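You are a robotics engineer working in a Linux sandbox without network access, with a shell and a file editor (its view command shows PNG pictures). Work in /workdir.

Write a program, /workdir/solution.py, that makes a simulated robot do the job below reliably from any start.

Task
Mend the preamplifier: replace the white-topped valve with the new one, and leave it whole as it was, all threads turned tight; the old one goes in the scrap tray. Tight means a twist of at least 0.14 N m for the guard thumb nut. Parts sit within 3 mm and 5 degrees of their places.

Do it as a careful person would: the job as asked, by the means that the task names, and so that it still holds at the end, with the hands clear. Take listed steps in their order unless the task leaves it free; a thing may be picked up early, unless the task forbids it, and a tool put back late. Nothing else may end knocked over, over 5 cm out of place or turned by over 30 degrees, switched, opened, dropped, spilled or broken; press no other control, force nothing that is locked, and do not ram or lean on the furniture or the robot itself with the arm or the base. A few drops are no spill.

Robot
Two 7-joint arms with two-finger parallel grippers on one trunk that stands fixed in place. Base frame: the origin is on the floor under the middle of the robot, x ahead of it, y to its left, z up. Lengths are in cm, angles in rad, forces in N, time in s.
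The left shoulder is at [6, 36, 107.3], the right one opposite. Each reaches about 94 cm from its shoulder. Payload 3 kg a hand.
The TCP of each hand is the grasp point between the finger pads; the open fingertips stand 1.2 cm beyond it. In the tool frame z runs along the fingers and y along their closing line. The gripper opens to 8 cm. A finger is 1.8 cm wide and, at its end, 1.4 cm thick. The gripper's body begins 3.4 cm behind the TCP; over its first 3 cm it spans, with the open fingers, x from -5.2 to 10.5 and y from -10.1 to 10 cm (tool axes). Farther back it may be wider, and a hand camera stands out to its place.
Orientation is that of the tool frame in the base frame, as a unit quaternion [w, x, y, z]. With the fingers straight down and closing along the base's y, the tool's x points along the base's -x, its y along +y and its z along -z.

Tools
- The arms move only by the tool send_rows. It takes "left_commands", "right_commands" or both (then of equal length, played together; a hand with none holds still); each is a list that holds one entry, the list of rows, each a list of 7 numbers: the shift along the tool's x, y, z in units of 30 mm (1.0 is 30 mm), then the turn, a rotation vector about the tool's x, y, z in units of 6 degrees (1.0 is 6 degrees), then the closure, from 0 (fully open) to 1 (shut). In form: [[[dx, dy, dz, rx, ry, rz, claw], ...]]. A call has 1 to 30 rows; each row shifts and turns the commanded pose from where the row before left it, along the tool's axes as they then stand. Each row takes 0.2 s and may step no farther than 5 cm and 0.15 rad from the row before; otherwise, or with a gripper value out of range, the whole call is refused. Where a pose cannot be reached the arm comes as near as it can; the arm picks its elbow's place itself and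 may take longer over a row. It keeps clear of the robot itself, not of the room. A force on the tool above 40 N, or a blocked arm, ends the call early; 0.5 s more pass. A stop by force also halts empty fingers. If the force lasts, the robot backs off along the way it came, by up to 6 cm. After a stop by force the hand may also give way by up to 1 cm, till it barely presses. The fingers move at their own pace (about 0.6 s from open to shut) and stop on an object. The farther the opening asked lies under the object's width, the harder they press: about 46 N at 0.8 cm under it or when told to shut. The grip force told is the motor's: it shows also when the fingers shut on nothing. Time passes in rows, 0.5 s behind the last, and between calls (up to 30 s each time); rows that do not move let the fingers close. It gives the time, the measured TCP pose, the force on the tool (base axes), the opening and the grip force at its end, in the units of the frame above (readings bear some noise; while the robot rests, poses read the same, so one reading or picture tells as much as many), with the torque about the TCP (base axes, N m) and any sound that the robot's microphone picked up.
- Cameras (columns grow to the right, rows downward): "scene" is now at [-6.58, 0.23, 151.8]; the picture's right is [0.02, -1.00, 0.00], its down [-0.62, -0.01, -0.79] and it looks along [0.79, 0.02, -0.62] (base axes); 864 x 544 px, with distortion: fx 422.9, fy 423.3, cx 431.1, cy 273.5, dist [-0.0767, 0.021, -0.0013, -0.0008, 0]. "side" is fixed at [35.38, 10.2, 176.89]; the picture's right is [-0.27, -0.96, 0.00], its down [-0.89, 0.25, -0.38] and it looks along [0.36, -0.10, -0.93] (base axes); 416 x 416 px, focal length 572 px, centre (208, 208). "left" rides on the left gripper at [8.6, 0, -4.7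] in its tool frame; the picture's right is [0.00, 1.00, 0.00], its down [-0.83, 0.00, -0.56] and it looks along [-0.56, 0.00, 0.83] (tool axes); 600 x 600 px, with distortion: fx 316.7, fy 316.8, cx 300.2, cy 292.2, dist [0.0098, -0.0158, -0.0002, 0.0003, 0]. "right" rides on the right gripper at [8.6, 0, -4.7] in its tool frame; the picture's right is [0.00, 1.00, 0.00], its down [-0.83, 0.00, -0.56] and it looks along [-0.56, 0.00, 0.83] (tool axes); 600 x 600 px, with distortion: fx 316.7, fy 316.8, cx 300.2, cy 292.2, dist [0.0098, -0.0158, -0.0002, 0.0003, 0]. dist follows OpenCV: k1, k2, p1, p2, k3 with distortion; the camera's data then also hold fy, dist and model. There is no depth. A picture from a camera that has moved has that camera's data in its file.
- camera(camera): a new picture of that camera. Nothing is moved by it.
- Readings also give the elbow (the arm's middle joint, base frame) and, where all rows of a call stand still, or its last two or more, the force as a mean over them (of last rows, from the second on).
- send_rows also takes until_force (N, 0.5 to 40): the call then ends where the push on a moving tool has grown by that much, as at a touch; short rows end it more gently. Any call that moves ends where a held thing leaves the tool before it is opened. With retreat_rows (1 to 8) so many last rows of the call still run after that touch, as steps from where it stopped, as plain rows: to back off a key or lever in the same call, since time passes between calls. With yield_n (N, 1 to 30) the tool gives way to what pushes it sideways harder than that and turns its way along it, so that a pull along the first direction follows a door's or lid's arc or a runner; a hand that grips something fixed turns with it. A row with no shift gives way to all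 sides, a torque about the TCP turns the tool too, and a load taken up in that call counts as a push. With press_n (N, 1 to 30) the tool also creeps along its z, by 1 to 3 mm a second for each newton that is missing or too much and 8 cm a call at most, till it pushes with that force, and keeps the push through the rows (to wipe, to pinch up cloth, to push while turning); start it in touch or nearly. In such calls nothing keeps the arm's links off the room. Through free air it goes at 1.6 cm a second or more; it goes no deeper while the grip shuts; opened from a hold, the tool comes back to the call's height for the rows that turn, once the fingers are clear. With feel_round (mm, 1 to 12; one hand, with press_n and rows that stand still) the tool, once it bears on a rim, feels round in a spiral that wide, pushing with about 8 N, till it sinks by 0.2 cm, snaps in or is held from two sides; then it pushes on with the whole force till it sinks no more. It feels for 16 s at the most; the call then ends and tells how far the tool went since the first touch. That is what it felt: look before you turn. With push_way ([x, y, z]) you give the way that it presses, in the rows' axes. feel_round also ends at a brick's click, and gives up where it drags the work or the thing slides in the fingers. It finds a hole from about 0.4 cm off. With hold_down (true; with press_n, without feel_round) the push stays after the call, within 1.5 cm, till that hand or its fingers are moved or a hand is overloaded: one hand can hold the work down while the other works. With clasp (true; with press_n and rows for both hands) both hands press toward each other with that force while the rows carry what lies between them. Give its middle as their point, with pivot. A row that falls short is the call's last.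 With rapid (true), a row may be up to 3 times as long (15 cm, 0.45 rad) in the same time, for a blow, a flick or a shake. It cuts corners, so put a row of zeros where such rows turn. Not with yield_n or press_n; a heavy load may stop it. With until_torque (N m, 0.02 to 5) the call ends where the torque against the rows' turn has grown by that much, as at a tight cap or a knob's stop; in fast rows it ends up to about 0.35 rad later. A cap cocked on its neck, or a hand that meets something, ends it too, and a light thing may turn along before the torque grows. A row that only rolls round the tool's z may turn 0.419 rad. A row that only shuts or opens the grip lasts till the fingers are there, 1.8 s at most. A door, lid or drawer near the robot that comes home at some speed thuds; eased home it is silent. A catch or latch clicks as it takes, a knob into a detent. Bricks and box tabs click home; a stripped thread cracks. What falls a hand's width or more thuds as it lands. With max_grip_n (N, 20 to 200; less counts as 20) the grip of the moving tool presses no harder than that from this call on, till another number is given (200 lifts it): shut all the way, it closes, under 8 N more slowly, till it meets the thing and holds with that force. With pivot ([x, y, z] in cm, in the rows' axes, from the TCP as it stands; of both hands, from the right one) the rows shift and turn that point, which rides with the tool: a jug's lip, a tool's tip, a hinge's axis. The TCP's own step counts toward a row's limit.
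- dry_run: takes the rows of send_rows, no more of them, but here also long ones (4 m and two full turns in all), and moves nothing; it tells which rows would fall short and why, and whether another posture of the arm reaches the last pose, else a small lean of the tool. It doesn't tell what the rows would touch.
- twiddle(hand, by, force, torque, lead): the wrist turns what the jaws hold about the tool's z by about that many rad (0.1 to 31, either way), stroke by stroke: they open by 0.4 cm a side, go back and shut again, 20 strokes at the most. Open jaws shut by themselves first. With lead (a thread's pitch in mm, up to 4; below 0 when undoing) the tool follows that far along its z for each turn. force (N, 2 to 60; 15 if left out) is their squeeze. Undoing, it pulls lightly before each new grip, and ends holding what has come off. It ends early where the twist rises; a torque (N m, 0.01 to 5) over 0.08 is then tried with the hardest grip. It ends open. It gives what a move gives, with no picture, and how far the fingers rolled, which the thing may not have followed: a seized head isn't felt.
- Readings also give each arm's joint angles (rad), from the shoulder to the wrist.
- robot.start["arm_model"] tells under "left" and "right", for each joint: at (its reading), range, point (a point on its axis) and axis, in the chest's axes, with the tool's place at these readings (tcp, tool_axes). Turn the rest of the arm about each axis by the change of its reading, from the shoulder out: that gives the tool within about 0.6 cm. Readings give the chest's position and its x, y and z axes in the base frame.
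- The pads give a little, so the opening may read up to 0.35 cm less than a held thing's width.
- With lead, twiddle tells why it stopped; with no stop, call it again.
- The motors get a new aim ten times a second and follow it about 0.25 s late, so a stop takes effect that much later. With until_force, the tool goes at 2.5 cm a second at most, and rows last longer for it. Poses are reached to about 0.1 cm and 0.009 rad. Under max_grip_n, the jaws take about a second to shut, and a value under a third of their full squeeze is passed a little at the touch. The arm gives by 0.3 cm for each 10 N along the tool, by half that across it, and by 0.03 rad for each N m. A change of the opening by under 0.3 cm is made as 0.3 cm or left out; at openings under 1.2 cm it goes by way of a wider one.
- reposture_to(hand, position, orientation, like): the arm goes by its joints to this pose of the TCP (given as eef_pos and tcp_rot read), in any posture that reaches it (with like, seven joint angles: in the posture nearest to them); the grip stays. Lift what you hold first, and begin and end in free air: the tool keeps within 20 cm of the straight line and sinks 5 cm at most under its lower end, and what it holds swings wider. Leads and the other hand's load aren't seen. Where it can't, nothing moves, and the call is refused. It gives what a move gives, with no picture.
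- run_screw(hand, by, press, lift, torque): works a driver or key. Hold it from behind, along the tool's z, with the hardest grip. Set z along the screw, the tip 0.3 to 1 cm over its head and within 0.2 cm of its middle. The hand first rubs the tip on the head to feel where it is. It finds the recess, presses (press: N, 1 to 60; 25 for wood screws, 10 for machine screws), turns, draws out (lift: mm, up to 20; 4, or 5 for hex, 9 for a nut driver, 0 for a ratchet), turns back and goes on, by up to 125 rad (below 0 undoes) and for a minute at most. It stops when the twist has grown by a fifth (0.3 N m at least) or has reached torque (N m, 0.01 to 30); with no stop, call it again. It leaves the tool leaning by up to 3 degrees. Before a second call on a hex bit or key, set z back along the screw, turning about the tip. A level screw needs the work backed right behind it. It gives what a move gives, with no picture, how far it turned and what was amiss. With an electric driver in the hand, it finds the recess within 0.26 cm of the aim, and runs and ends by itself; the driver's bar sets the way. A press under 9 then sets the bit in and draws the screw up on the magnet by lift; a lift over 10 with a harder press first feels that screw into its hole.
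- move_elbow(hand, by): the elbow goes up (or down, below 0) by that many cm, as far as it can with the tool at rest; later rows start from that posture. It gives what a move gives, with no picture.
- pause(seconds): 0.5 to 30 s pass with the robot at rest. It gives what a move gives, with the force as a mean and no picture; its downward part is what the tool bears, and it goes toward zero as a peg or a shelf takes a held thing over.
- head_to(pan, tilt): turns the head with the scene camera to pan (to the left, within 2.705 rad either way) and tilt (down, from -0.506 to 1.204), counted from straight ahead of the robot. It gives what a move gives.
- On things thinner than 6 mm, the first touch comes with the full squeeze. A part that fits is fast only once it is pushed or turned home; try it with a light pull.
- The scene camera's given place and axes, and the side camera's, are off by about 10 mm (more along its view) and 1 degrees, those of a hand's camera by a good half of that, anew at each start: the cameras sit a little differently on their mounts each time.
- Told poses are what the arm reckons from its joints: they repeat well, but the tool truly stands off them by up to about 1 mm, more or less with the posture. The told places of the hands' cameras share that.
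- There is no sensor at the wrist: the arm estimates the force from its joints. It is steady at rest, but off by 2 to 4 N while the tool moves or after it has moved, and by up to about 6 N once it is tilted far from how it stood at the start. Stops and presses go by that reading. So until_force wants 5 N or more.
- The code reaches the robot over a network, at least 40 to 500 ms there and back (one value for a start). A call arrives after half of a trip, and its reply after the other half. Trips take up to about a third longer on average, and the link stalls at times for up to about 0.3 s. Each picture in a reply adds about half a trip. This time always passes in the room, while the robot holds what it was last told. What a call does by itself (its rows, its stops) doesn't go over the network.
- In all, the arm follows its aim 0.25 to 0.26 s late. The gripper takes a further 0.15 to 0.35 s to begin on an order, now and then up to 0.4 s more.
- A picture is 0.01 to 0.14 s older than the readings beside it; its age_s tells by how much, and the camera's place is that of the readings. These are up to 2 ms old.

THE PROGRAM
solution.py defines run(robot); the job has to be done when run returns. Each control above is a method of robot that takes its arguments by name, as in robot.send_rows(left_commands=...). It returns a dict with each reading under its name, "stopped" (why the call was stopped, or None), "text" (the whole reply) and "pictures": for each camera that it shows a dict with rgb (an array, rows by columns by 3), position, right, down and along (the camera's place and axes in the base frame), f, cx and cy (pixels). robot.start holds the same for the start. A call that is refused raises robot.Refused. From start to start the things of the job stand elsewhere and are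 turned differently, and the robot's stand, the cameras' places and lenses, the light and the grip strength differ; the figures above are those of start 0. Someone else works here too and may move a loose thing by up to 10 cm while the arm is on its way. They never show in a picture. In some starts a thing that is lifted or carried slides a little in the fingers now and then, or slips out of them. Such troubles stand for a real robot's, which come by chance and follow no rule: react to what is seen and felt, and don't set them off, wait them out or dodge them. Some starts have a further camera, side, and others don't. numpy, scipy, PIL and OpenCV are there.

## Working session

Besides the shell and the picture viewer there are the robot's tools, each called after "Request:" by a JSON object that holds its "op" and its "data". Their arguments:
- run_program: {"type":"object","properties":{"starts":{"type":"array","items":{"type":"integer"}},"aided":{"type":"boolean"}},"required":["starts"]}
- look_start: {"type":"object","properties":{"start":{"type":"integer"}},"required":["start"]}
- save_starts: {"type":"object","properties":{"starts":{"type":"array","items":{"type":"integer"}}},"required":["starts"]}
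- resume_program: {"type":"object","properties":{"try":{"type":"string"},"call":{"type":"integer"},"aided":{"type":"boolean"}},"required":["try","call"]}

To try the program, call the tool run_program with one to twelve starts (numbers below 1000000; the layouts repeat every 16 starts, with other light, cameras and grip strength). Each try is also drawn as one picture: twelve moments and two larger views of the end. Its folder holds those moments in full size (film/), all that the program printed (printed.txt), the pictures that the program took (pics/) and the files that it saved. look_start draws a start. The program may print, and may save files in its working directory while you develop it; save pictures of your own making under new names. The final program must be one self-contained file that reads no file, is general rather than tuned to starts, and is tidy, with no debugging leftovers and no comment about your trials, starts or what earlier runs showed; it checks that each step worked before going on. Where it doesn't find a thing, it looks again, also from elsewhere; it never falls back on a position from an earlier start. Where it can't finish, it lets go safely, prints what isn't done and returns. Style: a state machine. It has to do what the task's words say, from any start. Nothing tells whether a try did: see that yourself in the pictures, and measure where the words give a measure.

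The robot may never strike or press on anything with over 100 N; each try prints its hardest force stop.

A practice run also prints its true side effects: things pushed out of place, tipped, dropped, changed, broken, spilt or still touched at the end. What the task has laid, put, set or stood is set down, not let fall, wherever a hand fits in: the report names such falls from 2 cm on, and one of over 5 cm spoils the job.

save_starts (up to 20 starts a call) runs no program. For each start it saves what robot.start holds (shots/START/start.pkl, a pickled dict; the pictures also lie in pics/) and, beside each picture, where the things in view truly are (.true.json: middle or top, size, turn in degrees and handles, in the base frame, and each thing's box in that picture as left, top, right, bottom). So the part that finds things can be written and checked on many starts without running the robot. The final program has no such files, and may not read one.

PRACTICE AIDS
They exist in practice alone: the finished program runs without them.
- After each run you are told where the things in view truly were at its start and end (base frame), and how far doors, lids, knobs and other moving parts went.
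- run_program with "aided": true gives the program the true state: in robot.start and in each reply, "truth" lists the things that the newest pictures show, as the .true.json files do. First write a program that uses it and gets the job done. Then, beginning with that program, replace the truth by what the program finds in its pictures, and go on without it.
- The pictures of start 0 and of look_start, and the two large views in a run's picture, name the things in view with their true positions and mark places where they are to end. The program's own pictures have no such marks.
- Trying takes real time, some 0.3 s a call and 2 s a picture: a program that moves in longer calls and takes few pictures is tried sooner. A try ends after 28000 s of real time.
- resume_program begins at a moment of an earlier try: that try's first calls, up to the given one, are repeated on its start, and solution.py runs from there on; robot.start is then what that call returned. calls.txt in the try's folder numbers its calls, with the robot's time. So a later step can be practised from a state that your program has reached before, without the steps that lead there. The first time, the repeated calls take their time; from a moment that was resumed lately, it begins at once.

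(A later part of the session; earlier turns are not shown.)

```bash
cd /workdir; sed -n 1,300p src/60_job.py
```

```text
# ---------------------------------------------------------------- the job


def crosswise(z, pitch, roll=0.0, short=0.2, flip=0, cost=0.0, slack=0.8):
    """A grip from above across a lying valve, z along it.

    The hand leans to the pins by `pitch`; unless it is flipped round, its camera is on the dome's side.
    """
    T = frame((0, 0, z), EZ, -EY, EX) @ turn(EX, roll) @ turn(EY, pitch) @ turn(EZ, flip) @ shift(z=-short)
    return Grip(T, 2.75, cost, slack)


def astride(z, pitch, roll, spin, cost=0.0):
    """The slightly parted fingertips set on a lying valve: one on either side of its top or, spun round, both along it."""
    over = np.sqrt((1.53 if z < 3.4 else 1.39) ** 2 - (0.7 * np.cos(np.radians(spin))) ** 2)
    T = crosswise(z, 0, roll, short=over).pose @ turn(EY, pitch) @ shift(0.9 * np.sign(pitch), 0, -1.2) @ turn(EZ, spin)
    return Grip(T, 1.4, cost + abs(roll) / 15 + abs(pitch) / 100, 0.0)


def bearings_on(kind, points):
    """Ways to set the fingertips, side by side, on points on top of a part as it rests."""
    return [Grip(inv(kind.rest) @ pose(point) @ turn(EZ, yaw) @ turn(EY, lean) @ DOWN @ shift(0.9 * np.sign(lean), 0, -1.2),
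                 0.4, abs(lean) / 60 + np.linalg.norm(point[:2]) / 10, 0.0)
            for point, yaw, lean in itertools.product(points, range(0, 360, 15), (-20, 0, 20, 40))]


def upending(z, width, spin, lie, taking, putting):
    """A grip across a round part that has toppled by `lie` degrees. The hand takes it at one lean and sets it down at
    another, which turns it by about a quarter; it settles by itself for what is left of that."""
    T = shift(z=z) @ turn(EZ, spin) @ turn(EY, taking - lie) @ DOWN @ shift(0.2, 0, -0.66)
    return Grip(T, width, rest=turn(EY, lie + putting - taking) @ turn(EZ, -spin) @ shift(z=-z))


NUT_GRIPS = from_above(1.6, 2.05)
PLATE_GRIPS = from_above(1.35, 4.36, (90, 270))
SHIELD_GRIPS = from_above(6.2, 3.85) + from_above(7.5, 3.85, cost=0.6) + from_above(8.3, 3.85, cost=1.5)
VALVE_GRIPS = from_above(6.1, 2.75, range(0, 360, 10))
VALVE_BY_TOP = from_above(6.1, 2.75, [180])[0]
VALVE_BY_BASE = Grip(frame((-0.5, 0, 2.4), -EZ, EY, EX), 3.08, 1.0)
VALVE_CROSSWISE = [crosswise(z, pitch, flip=flip, cost=cost + 0.1 * abs(z - 5.9) + 0.3 * (slack < 1), slack=slack)
                   for z in (5.3, 5.9, 6.7) for slack in (1.8, 0.8)
                   for pitch, flip, cost in ((-12, 0, 0.0), (0, 0, 0.1), (-46, 180, 0.4))]
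PINCHES = [Pinch(VALVE, 2.9, (-2.4, 0, 1.65), (2.8, 0, 1.43), (0, 180), roll=20),
           Pinch(NUT, 2.05, (0, 0, 1.0), (0, 0, 1.0), range(0, 360, 3), roll=15),
           Pinch(UPTURNED_NUT, 2.05, (0, 0, 0.6), (0, 0, 0.6), range(0, 360, 3), roll=15),
           Pinch(LYING_NUT, 2.05, (0.1, 0, 1.05), (0.1, 0, 1.05), (0, 180), roll=20, skew=18),
           Pinch(LYING_NUT, 1.5, (-0.1, 0, 1.05), (-0.1, 0, 1.05), (90, 270), roll=12, skew=12),
           Pinch(PLATE, 4.36, (0, -5, 0.6), (0, 5, 0.6), (90, 270)),
           Pinch(SHIELD, 3.85, (0, 0, 3), (0, 0, 7.5), range(0, 360, 3)),
           Pinch(LYING_SHIELD, 3.85, (-3.2, 0, 1.92), (3.2, 0, 1.92), (0, 180), roll=20)]
BEARINGS = {VALVE: [astride(z, *angles, max(0, 2.8 - z)) for z in (1.9, 2.3, 2.8, 4.4, 6.2)
                    for angles in itertools.product(range(-42, 49, 3), range(-18, 19, 6), (0, 180))]
            + [astride(5.2, 0, roll, spin, 2.0) for roll in (-22, -11, 0, 11, 22) for spin in (90, 270)],
            NUT: bearings_on(NUT, [(0, 0, 1.51)]), UPTURNED_NUT: bearings_on(UPTURNED_NUT, [(0, 0, 1.51)]),
            LYING_NUT: bearings_on(LYING_NUT, [(0.1, 0, 2.1)]),
            PLATE: bearings_on(PLATE, lattice([0], (-2.5, 2.5, -5, 5), [0.98])),
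            LYING_SHIELD: bearings_on(LYING_SHIELD, lattice((0, -2.5, 2.5), [0], [3.84]))}
UPENDING = {LYING_NUT: [upending(0.95, 2.05, 0, 90, 52, -20), upending(0.95, 2.05, 180, -90, -20, 52)],
            UPTURNED_NUT: [upending(0.5, 2.05, spin, 180, *leans) for spin in range(0, 360, 30) for leans in ((52, -20), (-20, 52))],
            LYING_SHIELD: [upending(7, 3.85, 0, 90, 46, -44), upending(7, 3.85, 180, -90, -20, 70)]}

ON_STUD = Socket(0.6)
OVER_STUDS = Socket(2.1, (0, 0.7, -0.7, 1.4, -1.4))
OVER_VALVE = Socket(8.4)
INTO_SOCKET = Socket(1.4, (0, 14, -14))
INTO_HOLDER = Socket(1.4)
THREAD, PITCH_MM, TIGHT = 0.5, 0.8, 0.22


class State(Enum):
    SURVEY = "find the parts"
    STAND_VALVE = "stand the new valve in the holder"
    UNDO_NUTS = "undo the thumb nuts"
    LIFT_PLATE = "take off the guard plate"
    LIFT_SHIELD = "take off the shield"
    SCRAP_VALVE = "put the old valve in the scrap tray"
    FIT_VALVE = "fit the new valve"
    FIT_SHIELD = "put the shield back"
    FIT_PLATE = "put the guard plate back"
    TIGHTEN_NUTS = "tighten the thumb nuts"
    INSPECT = "check the work"
    DONE = "done"


class Job(Worker):
    """The state machine. Each state's method does what is still missing of its step and names the next state."""

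    def __init__(self, robot):
        self.amp, self.tray, self.holder = Part("preamplifier", AMP), Part("scrap tray", TRAY), Part("holder", HOLDER)
        self.new, self.old = Part("new valve", VALVE), Part("old valve", VALVE, self.amp, shift(z=4.6))
        self.shield = Part("shield", SHIELD, self.amp, shift(z=CHASSIS_TOP))
        self.plate = Part("guard plate", PLATE, self.amp, shift(z=13.42))
        self.nuts = [Part(f"{name} nut", NUT, self.amp, shift(0, y, 14.4)) for name, y in (("left", STUD_Y), ("right", -STUD_Y))]
        self.fast, self.refused = set(), robot.Refused
        super().__init__(robot, [self.amp, self.tray, self.holder, self.new, self.old, self.shield, self.plate, *self.nuts])

    def run(self, state=State.SURVEY):
        visits, trouble = Counter(), None
        while state is not State.DONE:
            visits[state] += 1
            self.room.whim = 0.12 * max(0, visits[state] - 3)
            if visits[state] > 15:
                break
            try:
                if trouble:
                    self.recover(state, trouble)
                state, trouble = getattr(self, state.name.lower())(), None
            except (Trouble, self.refused) as error:
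                print(f"Trying to {state.value}: {error}")
                trouble = error
        self.finish(state)

    def seats(self, part):
        """Where a part may come to sit when it falls."""
        if part in (self.old, self.new):
            taken = [valve.parent for valve in (self.old, self.new)]
            return [seat for seat in (Seat(self.holder, IN_HOLDER), Seat(self.amp, self.old.seat)) if seat.base not in taken]
        if part is self.shield:
            others = [(shift(y=y) @ part.seat, (0.35, 0.35, 0.1, 0, 0, 0)) for y in (-STUD_Y, STUD_Y)]
        elif part is self.plate:
            others = [(raised(part.seat, 1.4), (0.4, 0.6, 0.6, 7, 7, 5))]
        else:
            others = [(raised(part.seat, THREAD), Seat._field_defaults["play"]), (raised(part.seat, 1.1), (0.3, 0.3, 0.1, 8, 8, 0))]
        return [Seat(self.amp, part.seat), *(Seat(self.amp, *other) for other in others)]

    def sits(self, part, within):
        """Whether a part is in its own place on the preamplifier, or at most that far above it."""
        return part.parent is self.amp and np.linalg.norm((part.local - part.seat)[:3, 3]) < within

    def recover(self, state, trouble):
        """Gets the hands free and finds out where things are now."""
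        for arm in self.arms:
            with suppress(Replan):
                self.check_hold(arm)
            if not self.room.load(arm) and arm.claw == 1:
                arm.jaws(max(arm.gap + 1.8, 3.9))
        self.back_out()
        if state is State.SURVEY or isinstance(trouble, Replan) and not any(part.lost for part in self.room.parts):
            return
        self.try_each(self.put_in_seat, self.put_on_bench)
        for valve in self.riders(self.holder) if self.holder.lost and self.room.whim else ():
            self.drop(valve)
        missing = [part for part in self.room.parts if part.lost]
        views = [view for part in missing if part.dropped for view in self.look_below(part, self.seats(part))]
        self.holder.kind = FULL_HOLDER if self.riders(self.holder) else HOLDER
        self.take_stock(self.amp.pose[:3, 3], views)
        for part in missing:
            if part.dropped and part.known:
                part.lost = True
                views = self.look_closely(part.middle)
                if views:
                    self.seek(views, part, 4, 0.38)

    def try_each(self, *steps):
        for arm, step in itertools.product(self.arms, steps):
            with suppress(Trouble, self.refused):
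                self.back_out()
                step(arm)
        self.back_out()

    def finish(self, state):
        """Sets down whatever is held, clears the hands and tells what is left to do."""
        with suppress(Trouble, self.refused):
            self.try_each(self.put_in_seat, self.put_on_bench, self.put_on_bench, self.lower_load, self.go_home)
        left = [step.value for step in itertools.dropwhile(lambda step: step is not state, State)][:-1]
        print("Not done: " + "; ".join(left) if left else "The preamplifier is mended.")

    def put_in_seat(self, arm):
        """Stands a valve that is held by its top in the holder or the socket."""
        part = self.room.load(arm)
        upright = part and part.kind is VALVE and self.grips[part].pose[2, 2] < -0.99
        for base, local, _ in self.seats(part) if upright else ():
            goal = self.best_goal(part, all_round(base.pose @ local, 15 if base is self.holder else 360), 4)
            if base.known and goal is not None:
                return self.let_go(part, base, self.feel_in(part, base, inv(base.pose) @ goal, INTO_HOLDER), 5)

    def put_on_bench(self, arm):
        if self.room.load(arm):
            self.set_aside(self.room.load(arm))

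    def lower_load(self, arm):
        part = self.room.load(arm)
        if part and self.room.inset(part.middle) > 2 and arm.feel(raised(arm.pose, self.room.height - arm.pose[2, 3]), 0.4):
            self.let_go(part, None, None, 6)

    # ------------------------------------------------------------ finding the parts

    def pair(self, arm, T):
        views = []
        for y in (-2.5, 2.5):
            self.travel(arm, T @ shift(y=y))
            views.append(arm.picture())
        return views

    def find_amp(self):
        """Finds the bench and the preamplifier on it, roughly. Gives the arm that saw it and its pictures."""
        for arm, y in zip(self.arms * 2, (18, -12, 42, -40)):
            pair = self.pair(arm, pose((50, y, 120)) @ turn(EY, -15) @ DOWN)
            with suppress(Trouble):
                self.room.chart([pair], pair)
                places = lattice(np.arange(0, 45, 0.5), np.arange(-35, 35, 0.5), [0]) + (*arm.pose[:2, 3], self.room.height)
                T, rating = search(pair, AMP, places, [], self.carried(self.amp))
                if rating > 0.4:
                    self.amp.attach(None, T)
                    return arm, pair
        raise Trouble("the preamplifier is not in sight")

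    def calibrate(self, views, spread):
        """Learns from views all round the preamplifier how their camera sits on the hand, and where that truly is."""
        camera = views[0].camera
        for _ in range(3):
            bodies = [part.body for part in (self.amp, *self.riders(self.amp))]
            move, support = fit(views, bodies, self.amp.pose, (0.6, 0.6, spread, 0, 0, 1.5), camera=camera)
            self.amp.pose = move @ self.amp.pose
            if support > 0.48:
                return
            camera.fix = np.eye(4)
        raise Trouble("the views of the preamplifier do not agree")

    def survey(self):
        for part in self.room.parts:
            part.lost = part.parent is None
        first, pair = self.find_amp()
        pairs, rounds, heights = [pair], [], []
        for arm in (first, self.other(first)):
            aside = min(27, arm.side_room - 17.5 - arm.side * self.amp.pose[1, 3]) * arm.side
            pairs.append(self.pair(arm, pose(self.amp.pose[:3, 3] + (-9, aside, 29)) @ turn(EY, -10) @ DOWN))
            views = [view for pair in pairs for view in pair if view.camera is arm.camera]
            for yaw, tilt, roll, far in ((0, 25, 0, 23), (70, 0, 0, 18), (0, 0, -20, 23), (-70, 0, 0, 18), (-130, 0, 0, 23)):
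                views.append(self.gaze(arm, carry(self.amp.pose, (1, 0, 9)), yaw * arm.side, far, tilt, roll * arm.side))
            rounds.append([view for view in views if view])
            self.calibrate(rounds[-1], 0.6)
            heights.append(self.amp.pose[2, 3])
        self.amp.local[2, 3] = np.mean(heights)
        for views in rounds[::-1]:
            self.calibrate(views, 0)
        views = rounds[0] + rounds[1]
        self.room.chart(pairs, views, np.mean(heights))
        self.take_stock(self.amp.pose[:3, 3], [pair[0] for pair in pairs[1:]] + views[5:9:2])
        self.need(*self.room.parts)
        self.room.chart(pairs, views, np.mean(heights))
        return State.STAND_VALVE

    # ------------------------------------------------------------ the valves

    def pick_up(self, part):
        """Gets a part that lies about into a hand by any grip. One that is hemmed in has to be drawn out first."""
        self.need(part)
        pinches = [pinch for pinch in PINCHES if pinch.kind is part.kind.level]
        for arm in sorted(self.arms, key=lambda arm: np.linalg.norm(arm.shoulder - part.middle)):
            if part.parent or self.take(part, self.roomiest(arm, part, pinches), arms=[arm], lifts=(3, 0)):
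                return
        self.drag(part, [grip for pinch in pinches for grip in pinch.samples], BEARINGS.get(part.kind.level, []))
        raise Replan(f"the {part.name} had to be drawn out")

    def set_aside(self, part):
        self.park(part, [(self.tray.middle, 15), (self.holder.middle, 9)])

    def hand_over(self, valve, grip):
        """Passes a valve from one hand to the other: one holds its top and the other its base."""
        giver, taker = valve.parent, self.other(valve.parent)
        upper = taker if grip is VALVE_BY_TOP else giver
        valve.pose = giver.pose @ inv(self.grips[valve].pose) if grip is VALVE_BY_TOP else valve.pose
        if grip is VALVE_BY_BASE:
            valve.local = valve.local @ turn(EZ, heading(inv(valve.local)[:3, 0]))
        places = lattice(np.arange(-14, 7, 3), np.arange(-32, 13, 4), (4, 6, 9, 12, 18, 24)) + self.amp.pose[:3, 3]
        meetings = np.concatenate([pose(places) @ turn(EY, -lean) @ turn(EX, -tilt * upper.side) @ turn(EZ, 90 * upper.side)
                                   for lean in (0, 25) for tilt in (35, 50)])
        inset = self.room.inset(meetings[:, :3, 3])
        rating = np.clip(inset, -2, 7) / 6 - (meetings[:, 2, 3] - self.room.height) / 8
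        rating[gaps([(VALVE.shapes, np.eye(4))], meetings, self.room.obstacles(giver, self.arms))[0] < 3] = -np.inf
        for arm, T, gap in ((giver, inv(valve.local) @ shift(z=-6), grip.opening), (giver, inv(valve.local), giver.gap),
                            (taker, grip.pose @ shift(z=-7), grip.opening), (taker, grip.pose, grip.opening)):
            usable = rating > -np.inf
            if usable.any():
                rating[usable] += self.room.ease(arm, meetings[usable] @ T, gap, 0, [valve, *self.arms]) / 2
        if rating.max() == -np.inf:
            raise Trouble("the hands can't meet")
        self.travel(giver, meetings[rating.argmax()] @ inv(valve.local))
        taker.jaws(grip.opening)
        self.travel(taker, valve.pose @ grip.pose @ shift(z=-7), alone=False)
        self.look(giver)
        taker.settle(valve.pose @ grip.pose @ shift(z=-7))
        self.way_out = taker, taker.pose[:3, 3]
        taker.creep(valve.pose @ grip.pose)
        opening = self.grips[valve].opening
        self.close_on(taker, valve, grip)
        giver.jaws(opening)
        self.way_out = giver, carry(giver.pose, (0, 0, -6))
        self.back_out()
        self.look(taker)

    def into_holder(self, goals):
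        self.holder.kind = HOLDER
        goal = self.best_goal(self.new, goals, 4)
        if goal is None:
            self.set_aside(self.new)
            raise Replan("the holder can't be reached with that grip")
        goal = self.feel_in(self.new, self.holder, inv(self.holder.pose) @ goal, INTO_HOLDER)
        self.let_go(self.new, self.holder, goal, 5)
```

```bash
cd /workdir; sed -n 300,570p src/60_job.py
```

```text
        self.let_go(self.new, self.holder, goal, 5)
        self.holder.kind = FULL_HOLDER

    def lay_handier(self, valve, ways):
        """Picks up an awkwardly lying valve anyhow and lays it down to suit one of the ways (an arm and its grips)."""
        self.pick_up(valve)
        self.park(valve, [(self.holder.middle, 9)], lambda goals: self.suit(valve, goals, ways) - np.abs(goals[:, 1, 2]) / 2)

    def stand_valve(self):
        valve, seats = self.new, all_round(self.holder.pose @ IN_HOLDER)
        if valve.parent in (self.holder, self.amp):
            return State.UNDO_NUTS
        self.need(valve, self.holder)
        placer = self.nearest_arm(self.holder.middle)
        fitting = self.rate(placer, valve, seats, VALVE_CROSSWISE, 4).max(1) > -np.inf
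        ways = [(placer, list(itertools.compress(VALVE_CROSSWISE, fitting))), (self.other(placer), [VALVE_BY_BASE])]
        if valve.parent and not self.holds(valve, (*VALVE_CROSSWISE, VALVE_BY_BASE, VALVE_BY_TOP)):
            self.lay_handier(valve, ways)
        if not any(self.take(valve, grips, seats if arm is placer else (), [arm]) for arm, grips in ways):
            self.lay_handier(valve, ways)
            return State.STAND_VALVE
        if self.has_slid(valve) > 0.7 and self.grips[valve] is not VALVE_BY_TOP:
            self.lay_handier(valve, ways)
            return State.STAND_VALVE
        if self.grips[valve] is VALVE_BY_BASE:
            self.hand_over(valve, VALVE_BY_TOP)
        self.into_holder(all_round(self.holder.pose @ IN_HOLDER))
        return State.UNDO_NUTS

    def scrap_valve(self):
        valve, taker = self.old, self.nearest_arm(self.tray.middle)
        over_tray = (np.abs(carry(inv(self.tray.pose), valve.middle)) < TRAY_INSIDE)[:2].all()
        if valve.parent is self.tray or valve.lost or valve.dropped and over_tray:
            if self.tray_is_filled():
                valve.attach(self.tray)
                self.room.parts[:] = [part for part in self.room.parts if part is not valve]
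                return State.FIT_VALVE
            self.drop(valve)
            self.room.parts[:] = dict.fromkeys([*self.room.parts, valve])
            raise Trouble("the old valve is not in the tray")
        self.need(self.tray)
        ways = [(arm, [VALVE_BY_BASE]) for arm in (taker, self.other(taker))]
        if valve.parent and not self.take(valve, VALVE_GRIPS, arms=[self.other(taker)], lifts=(5, 0)):
            raise Trouble("no grip suits the old valve")
        if not any(self.take(valve, grips, arms=[arm]) for arm, grips in ways):
            self.pick_up(valve)
        if valve.parent is not taker and self.holds(valve, [VALVE_BY_BASE, *VALVE_GRIPS]):
            self.hand_over(valve, VALVE_BY_TOP if self.holds(valve, [VALVE_BY_BASE]) else VALVE_BY_BASE)
        arm, goal = valve.parent, self.place_in_tray(valve)
        if goal is None:
            self.lay_handier(valve, ways)
            return State.SCRAP_VALVE
        local = inv(self.tray.pose) @ goal
        self.travel(arm, raised(goal @ inv(valve.local), 5))
        self.review(arm, self.tray)
        arm.settle(raised(self.tray.pose @ local @ inv(valve.local), 5))
        self.way_out = arm, arm.pose[:3, 3]
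        arm.creep(self.tray.pose @ local @ inv(valve.local))
        self.let_go(valve, self.tray, None, 8)
        self.room.parts.remove(valve)
        return State.SCRAP_VALVE

    def place_in_tray(self, valve):
        """The lowest pose within the tray's walls at which the fingers can open over its rim."""
        low, high = np.array([(-1.3, -0.9, 2.9, -30, -10, -30), (1.3, 0.9, 5.2, 30, 25, 30)])
        squarely = itertools.product([0], [0], np.arange(3.0, 5.0, 0.1), [0], (4, 8, 12, -8, -28, -36, -44), (0, 180))
        rows = np.vstack([list(squarely), self.room.dice.uniform(low, high, (2500, 6))])
        yaw, dip, roll = rows.T[3:]
        places = pose(rows[:, :3]) @ turn(EZ, yaw) @ turn(EY, 90 + dip) @ turn(EZ, roll) @ shift(z=-4.1)
        P = places[:, :3, :3] @ VALVE.skin.T + places[:, :3, 3:]
        fingers = carry(inv(valve.local), skin(finger_shapes(self.grips[valve].opening), 9))
        inside = ((np.abs(P[:, :2]).max(2) < TRAY_INSIDE[:2] - 0.35).all(1) & (P[:, 2].min(1) > TRAY_INSIDE[2] + 0.5)
                  & ((places[:, 2, :3] @ fingers.T).min(1) + places[:, 2, 3] > TRAY_RIM + 0.35))
        costs = (np.abs(rows - (0, 0, 0, 0, 12, 0)) @ (0.1, 0.3, 2.0, 0.01, 0.03, 0.01))[inside]
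        goals = np.concatenate([self.tray.pose @ turn(EZ, yaw) @ places[inside] for yaw in (0, 180)])
        return self.best_goal(valve, goals, 4, np.tile(costs, 2))

    def tray_is_filled(self):
        """Whether something covers a good part of the tray's red floor."""
        arm = self.nearest_arm(self.tray.middle)
        for yaw in (0, 50 * arm.side):
            view = self.gaze(arm, self.tray.middle, yaw, 20)
            if view:
                self.review(arm, self.tray, view)
                floor = carry(self.tray.pose, lattice(np.linspace(-5, 5, 21), np.linspace(-2.5, 2.5, 11), [2.0]))
                if view.tint("red", floor[view.shows(floor)]).mean() < 0.87:
                    return True
        return False

    def find_stripe(self, arm):
        """Looks round the valve in the holder till two views agree on its stripe, and turns its model's -x side to that."""
        valve, yaws, sightings = self.new, [yaw * arm.side for yaw in (0, 75, -75, -135, 130, 35, -40)], []
        for _ in range(12):
            view = yaws and self.gaze(arm, carry(valve.pose, (0, 0, 3)), yaws.pop(0), 17)
            if not view:
                continue
            T, support = self.measure([self.review(arm, self.holder, view)], valve, 0.1)
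            if support > 0.25:
                valve.pose = T
            angle, square = stripe(view, valve.pose, self.room.bodies([valve]))
            if angle is None:
                continue
            angle, yaw = angle + heading(valve.pose[:3, 0]) - 180, heading(-arm.pose[:3, 0])
            agreeing = [(a, s) for a, s, y in sightings if abs(wrap(a - angle)) < 14 and abs(wrap(y - yaw)) > 12]
            if agreeing:
                weights = np.array([(s - 0.4) ** 3 for _, s in [(angle, square), *agreeing]])
                angle += weights @ [0, *(wrap(a - angle) for a, _ in agreeing)] / weights.sum()
                valve.pose = valve.pose @ turn(EZ, angle - heading(valve.pose[:3, 0]))
                return True
            sightings.append((angle, square, yaw))
            yaws[:0] = [angle] if abs(wrap(angle - yaw)) > 20 else [yaw - 22 * np.sign(wrap(yaw - angle) or 1)]
        return False

    def fit_valve(self):
        valve, seat = self.new, self.old.seat
        if valve in self.fast:
            return State.FIT_SHIELD
        if valve.parent is self.amp and not self.take(valve, VALVE_GRIPS):
            raise Trouble("the loose valve can't be reached")
        if valve.parent in self.arms:
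            self.into_holder(all_round(self.holder.pose @ IN_HOLDER))
        if valve.parent is not self.holder:
            return State.STAND_VALVE
        found = self.find_stripe(self.nearest_arm(valve.middle))
        if not (found and self.take(valve, VALVE_GRIPS, [self.amp.pose @ seat])):
            goals = [valve.pose @ turn(EZ, yaw) for yaw in (-135, -90, 90, 135, 180)]
            if not self.take(valve, VALVE_GRIPS, goals):
                raise Trouble("no grip suits the valve in the holder")
            self.into_holder(goals)
            return State.FIT_VALVE
        self.holder.kind = HOLDER
        goal = self.feel_in(valve, self.amp, seat, INTO_SOCKET)
        self.snap_home(valve, (27, 30))
        self.fast.add(valve)
        self.let_go(valve, self.amp, goal, 5)
        return State.FIT_SHIELD

    # ------------------------------------------------------------ the guard

    def is_aside(self, part):
        flat = part.parent is None and part.known and not part.kind.propped
        return flat and part.pose[2, 3] - part.kind.rest[2, 3] < self.room.height + 0.3

    def reach_for_nut(self, nut):
        choice = self.choose(nut, NUT_GRIPS, joint_room=1.5)
        if choice is None:
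            raise Trouble(f"the {nut.name} can't be reached")
        self.reach_for(choice[0], nut, choice[1])
        return choice

    def undo_nuts(self):
        for nut in self.nuts:
            if nut.parent is self.amp:
                arm, grip = self.reach_for_nut(nut)
                if not any("come off" in arm.twiddle(by=-12.5, force=20, torque=0.5, lead=-PITCH_MM)["text"] for _ in range(6)):
                    raise Trouble(f"the {nut.name} does not come off")
                nut.pose = arm.pose @ inv(grip.pose)
                self.close_on(arm, nut, grip)
                self.lift(arm, 3)
            self.take_off(nut, NUT_GRIPS, 3)
        return State.LIFT_PLATE

    def take_off(self, part, grips, lift):
        if not self.is_aside(part):
            if part.parent is None:
                self.pick_up(part)
            elif not self.take(part, grips, lifts=(lift, 0)):
                raise Trouble(f"the {part.name} can't be reached")
            self.set_aside(part)

    def lift_plate(self):
        self.take_off(self.plate, PLATE_GRIPS, 4)
        return State.LIFT_SHIELD

    def lift_shield(self):
        self.take_off(self.shield, SHIELD_GRIPS, 11.5)
        return State.SCRAP_VALVE

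    def rearrange(self, part, grips):
        """Lays a part down anew, so that it can be taken by one of the grips; one that has toppled is turned over."""
        if not self.take(part, UPENDING.get(part.kind, []), lifts=(3, 0)):
            self.pick_up(part)
        grips = UPENDING.get(part.kind, grips)
        ways = [(self.nearest_arm(self.amp.middle), grips[::1 + len(grips) // 7])]
        self.park(part, [(self.holder.middle, 6)], lambda goals: self.suit(part, goals, ways))

    def put_back(self, part, grips, seats, socket, joint_room=0.45):
        """Fetches a part and lowers it onto the first of the lists of seats that can be reached. It stays in the hand."""
        for locals_ in seats if part.kind is part.kinds[0] else ():
            goals = [self.amp.pose @ local for local in locals_]
            if self.take(part, grips, goals, lifts=(4, socket.depth + 2)) and self.holds(part, grips):
                goal = self.best_goal(part, goals, socket.depth + 2, 0.0, joint_room)
                if goal is not None:
                    return self.feel_in(part, self.amp, inv(self.amp.pose) @ goal, socket)
        self.rearrange(part, grips)
        raise Replan(f"the {part.name} had to be laid down anew")

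    def fit_shield(self):
        shield = self.shield
        if shield not in self.fast:
            if shield.parent is self.amp:
                self.take(shield, SHIELD_GRIPS, lifts=(11.5, 0))
            goal = self.put_back(shield, SHIELD_GRIPS, ([shield.seat], all_round(shield.seat, 45)), OVER_VALVE)
            self.snap_home(shield, (18, 27, 30))
            self.fast.add(shield)
            self.let_go(shield, self.amp, goal, 4.5)
        return State.FIT_PLATE

    def fit_plate(self):
        plate = self.plate
        if not self.sits(plate, 0.45):
            goal = self.put_back(plate, PLATE_GRIPS, ([plate.seat], all_round(plate.seat, 180)), OVER_STUDS)
            self.let_go(plate, self.amp, goal, 4)
        return State.TIGHTEN_NUTS

    def proves_tight(self, arm):
        """Turns the nut between the fingers slowly with the hardest grip; a tight one resists almost at once."""
        arm.jaws(0)
        stopped = arm.play(path(arm.pose, arm.pose @ turn(EZ, 22), degrees=0.8)[0], until_torque=TIGHT)
        arm.jaws(NUT_GRIPS[0].opening)
        return bool(stopped) and "torque" in stopped

    def tighten_nuts(self):
        for nut in self.nuts[::-1]:
            if nut in self.fast:
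                continue
            if self.sits(nut, THREAD + 0.35):
                arm = self.reach_for_nut(nut)[0]
            else:
                self.put_back(nut, NUT_GRIPS, [all_round(raised(nut.seat, THREAD), 30)], ON_STUD, 1.5)
                arm = nut.parent
                if self.has_slid(nut) > 0.3:
                    hand = nut.pose @ self.grips[nut].pose
                    arm.jaws(self.grips[nut].opening)
                    arm.move(hand)
            nut.attach(self.amp, self.amp.pose @ nut.seat)
            for done in range(6):
                reply = arm.twiddle(by=12.5 if done < 3 else 6, force=35, torque=TIGHT, lead=PITCH_MM)
                if (reply["stopped"] or done > 2) and self.proves_tight(arm):
                    break
            else:
                raise Trouble(f"the {nut.name} does not come tight")
            self.fast.add(nut)
            self.back_out()
        return State.INSPECT

    def inspect(self):
        """Looks at the finished guard from two sides: each of its parts has to sit as low as it did."""
        arm = self.nearest_arm(self.amp.middle)
        views = list(filter(None, [self.gaze(arm, carry(self.amp.pose, (0, 0, 13)), yaw, 17, 20) for yaw in (-25, 25)]))
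        for view in views[-1:]:
            self.review(arm, self.amp, view)
        for part in (self.plate, *self.nuts) if views else ():
            move, support = fit(views, [part.body], part.pose, (0.1, 0.1, 0.3, 0, 0, 0), self.room.bodies([part]))
            if support < 0.3 or move[2, 3] > 0.35:
                self.fast.discard(part)
                print(f"The {part.name} does not look seated.")
                return State.TIGHTEN_NUTS
        return State.DONE


def run(robot):
    Job(robot).run()
```

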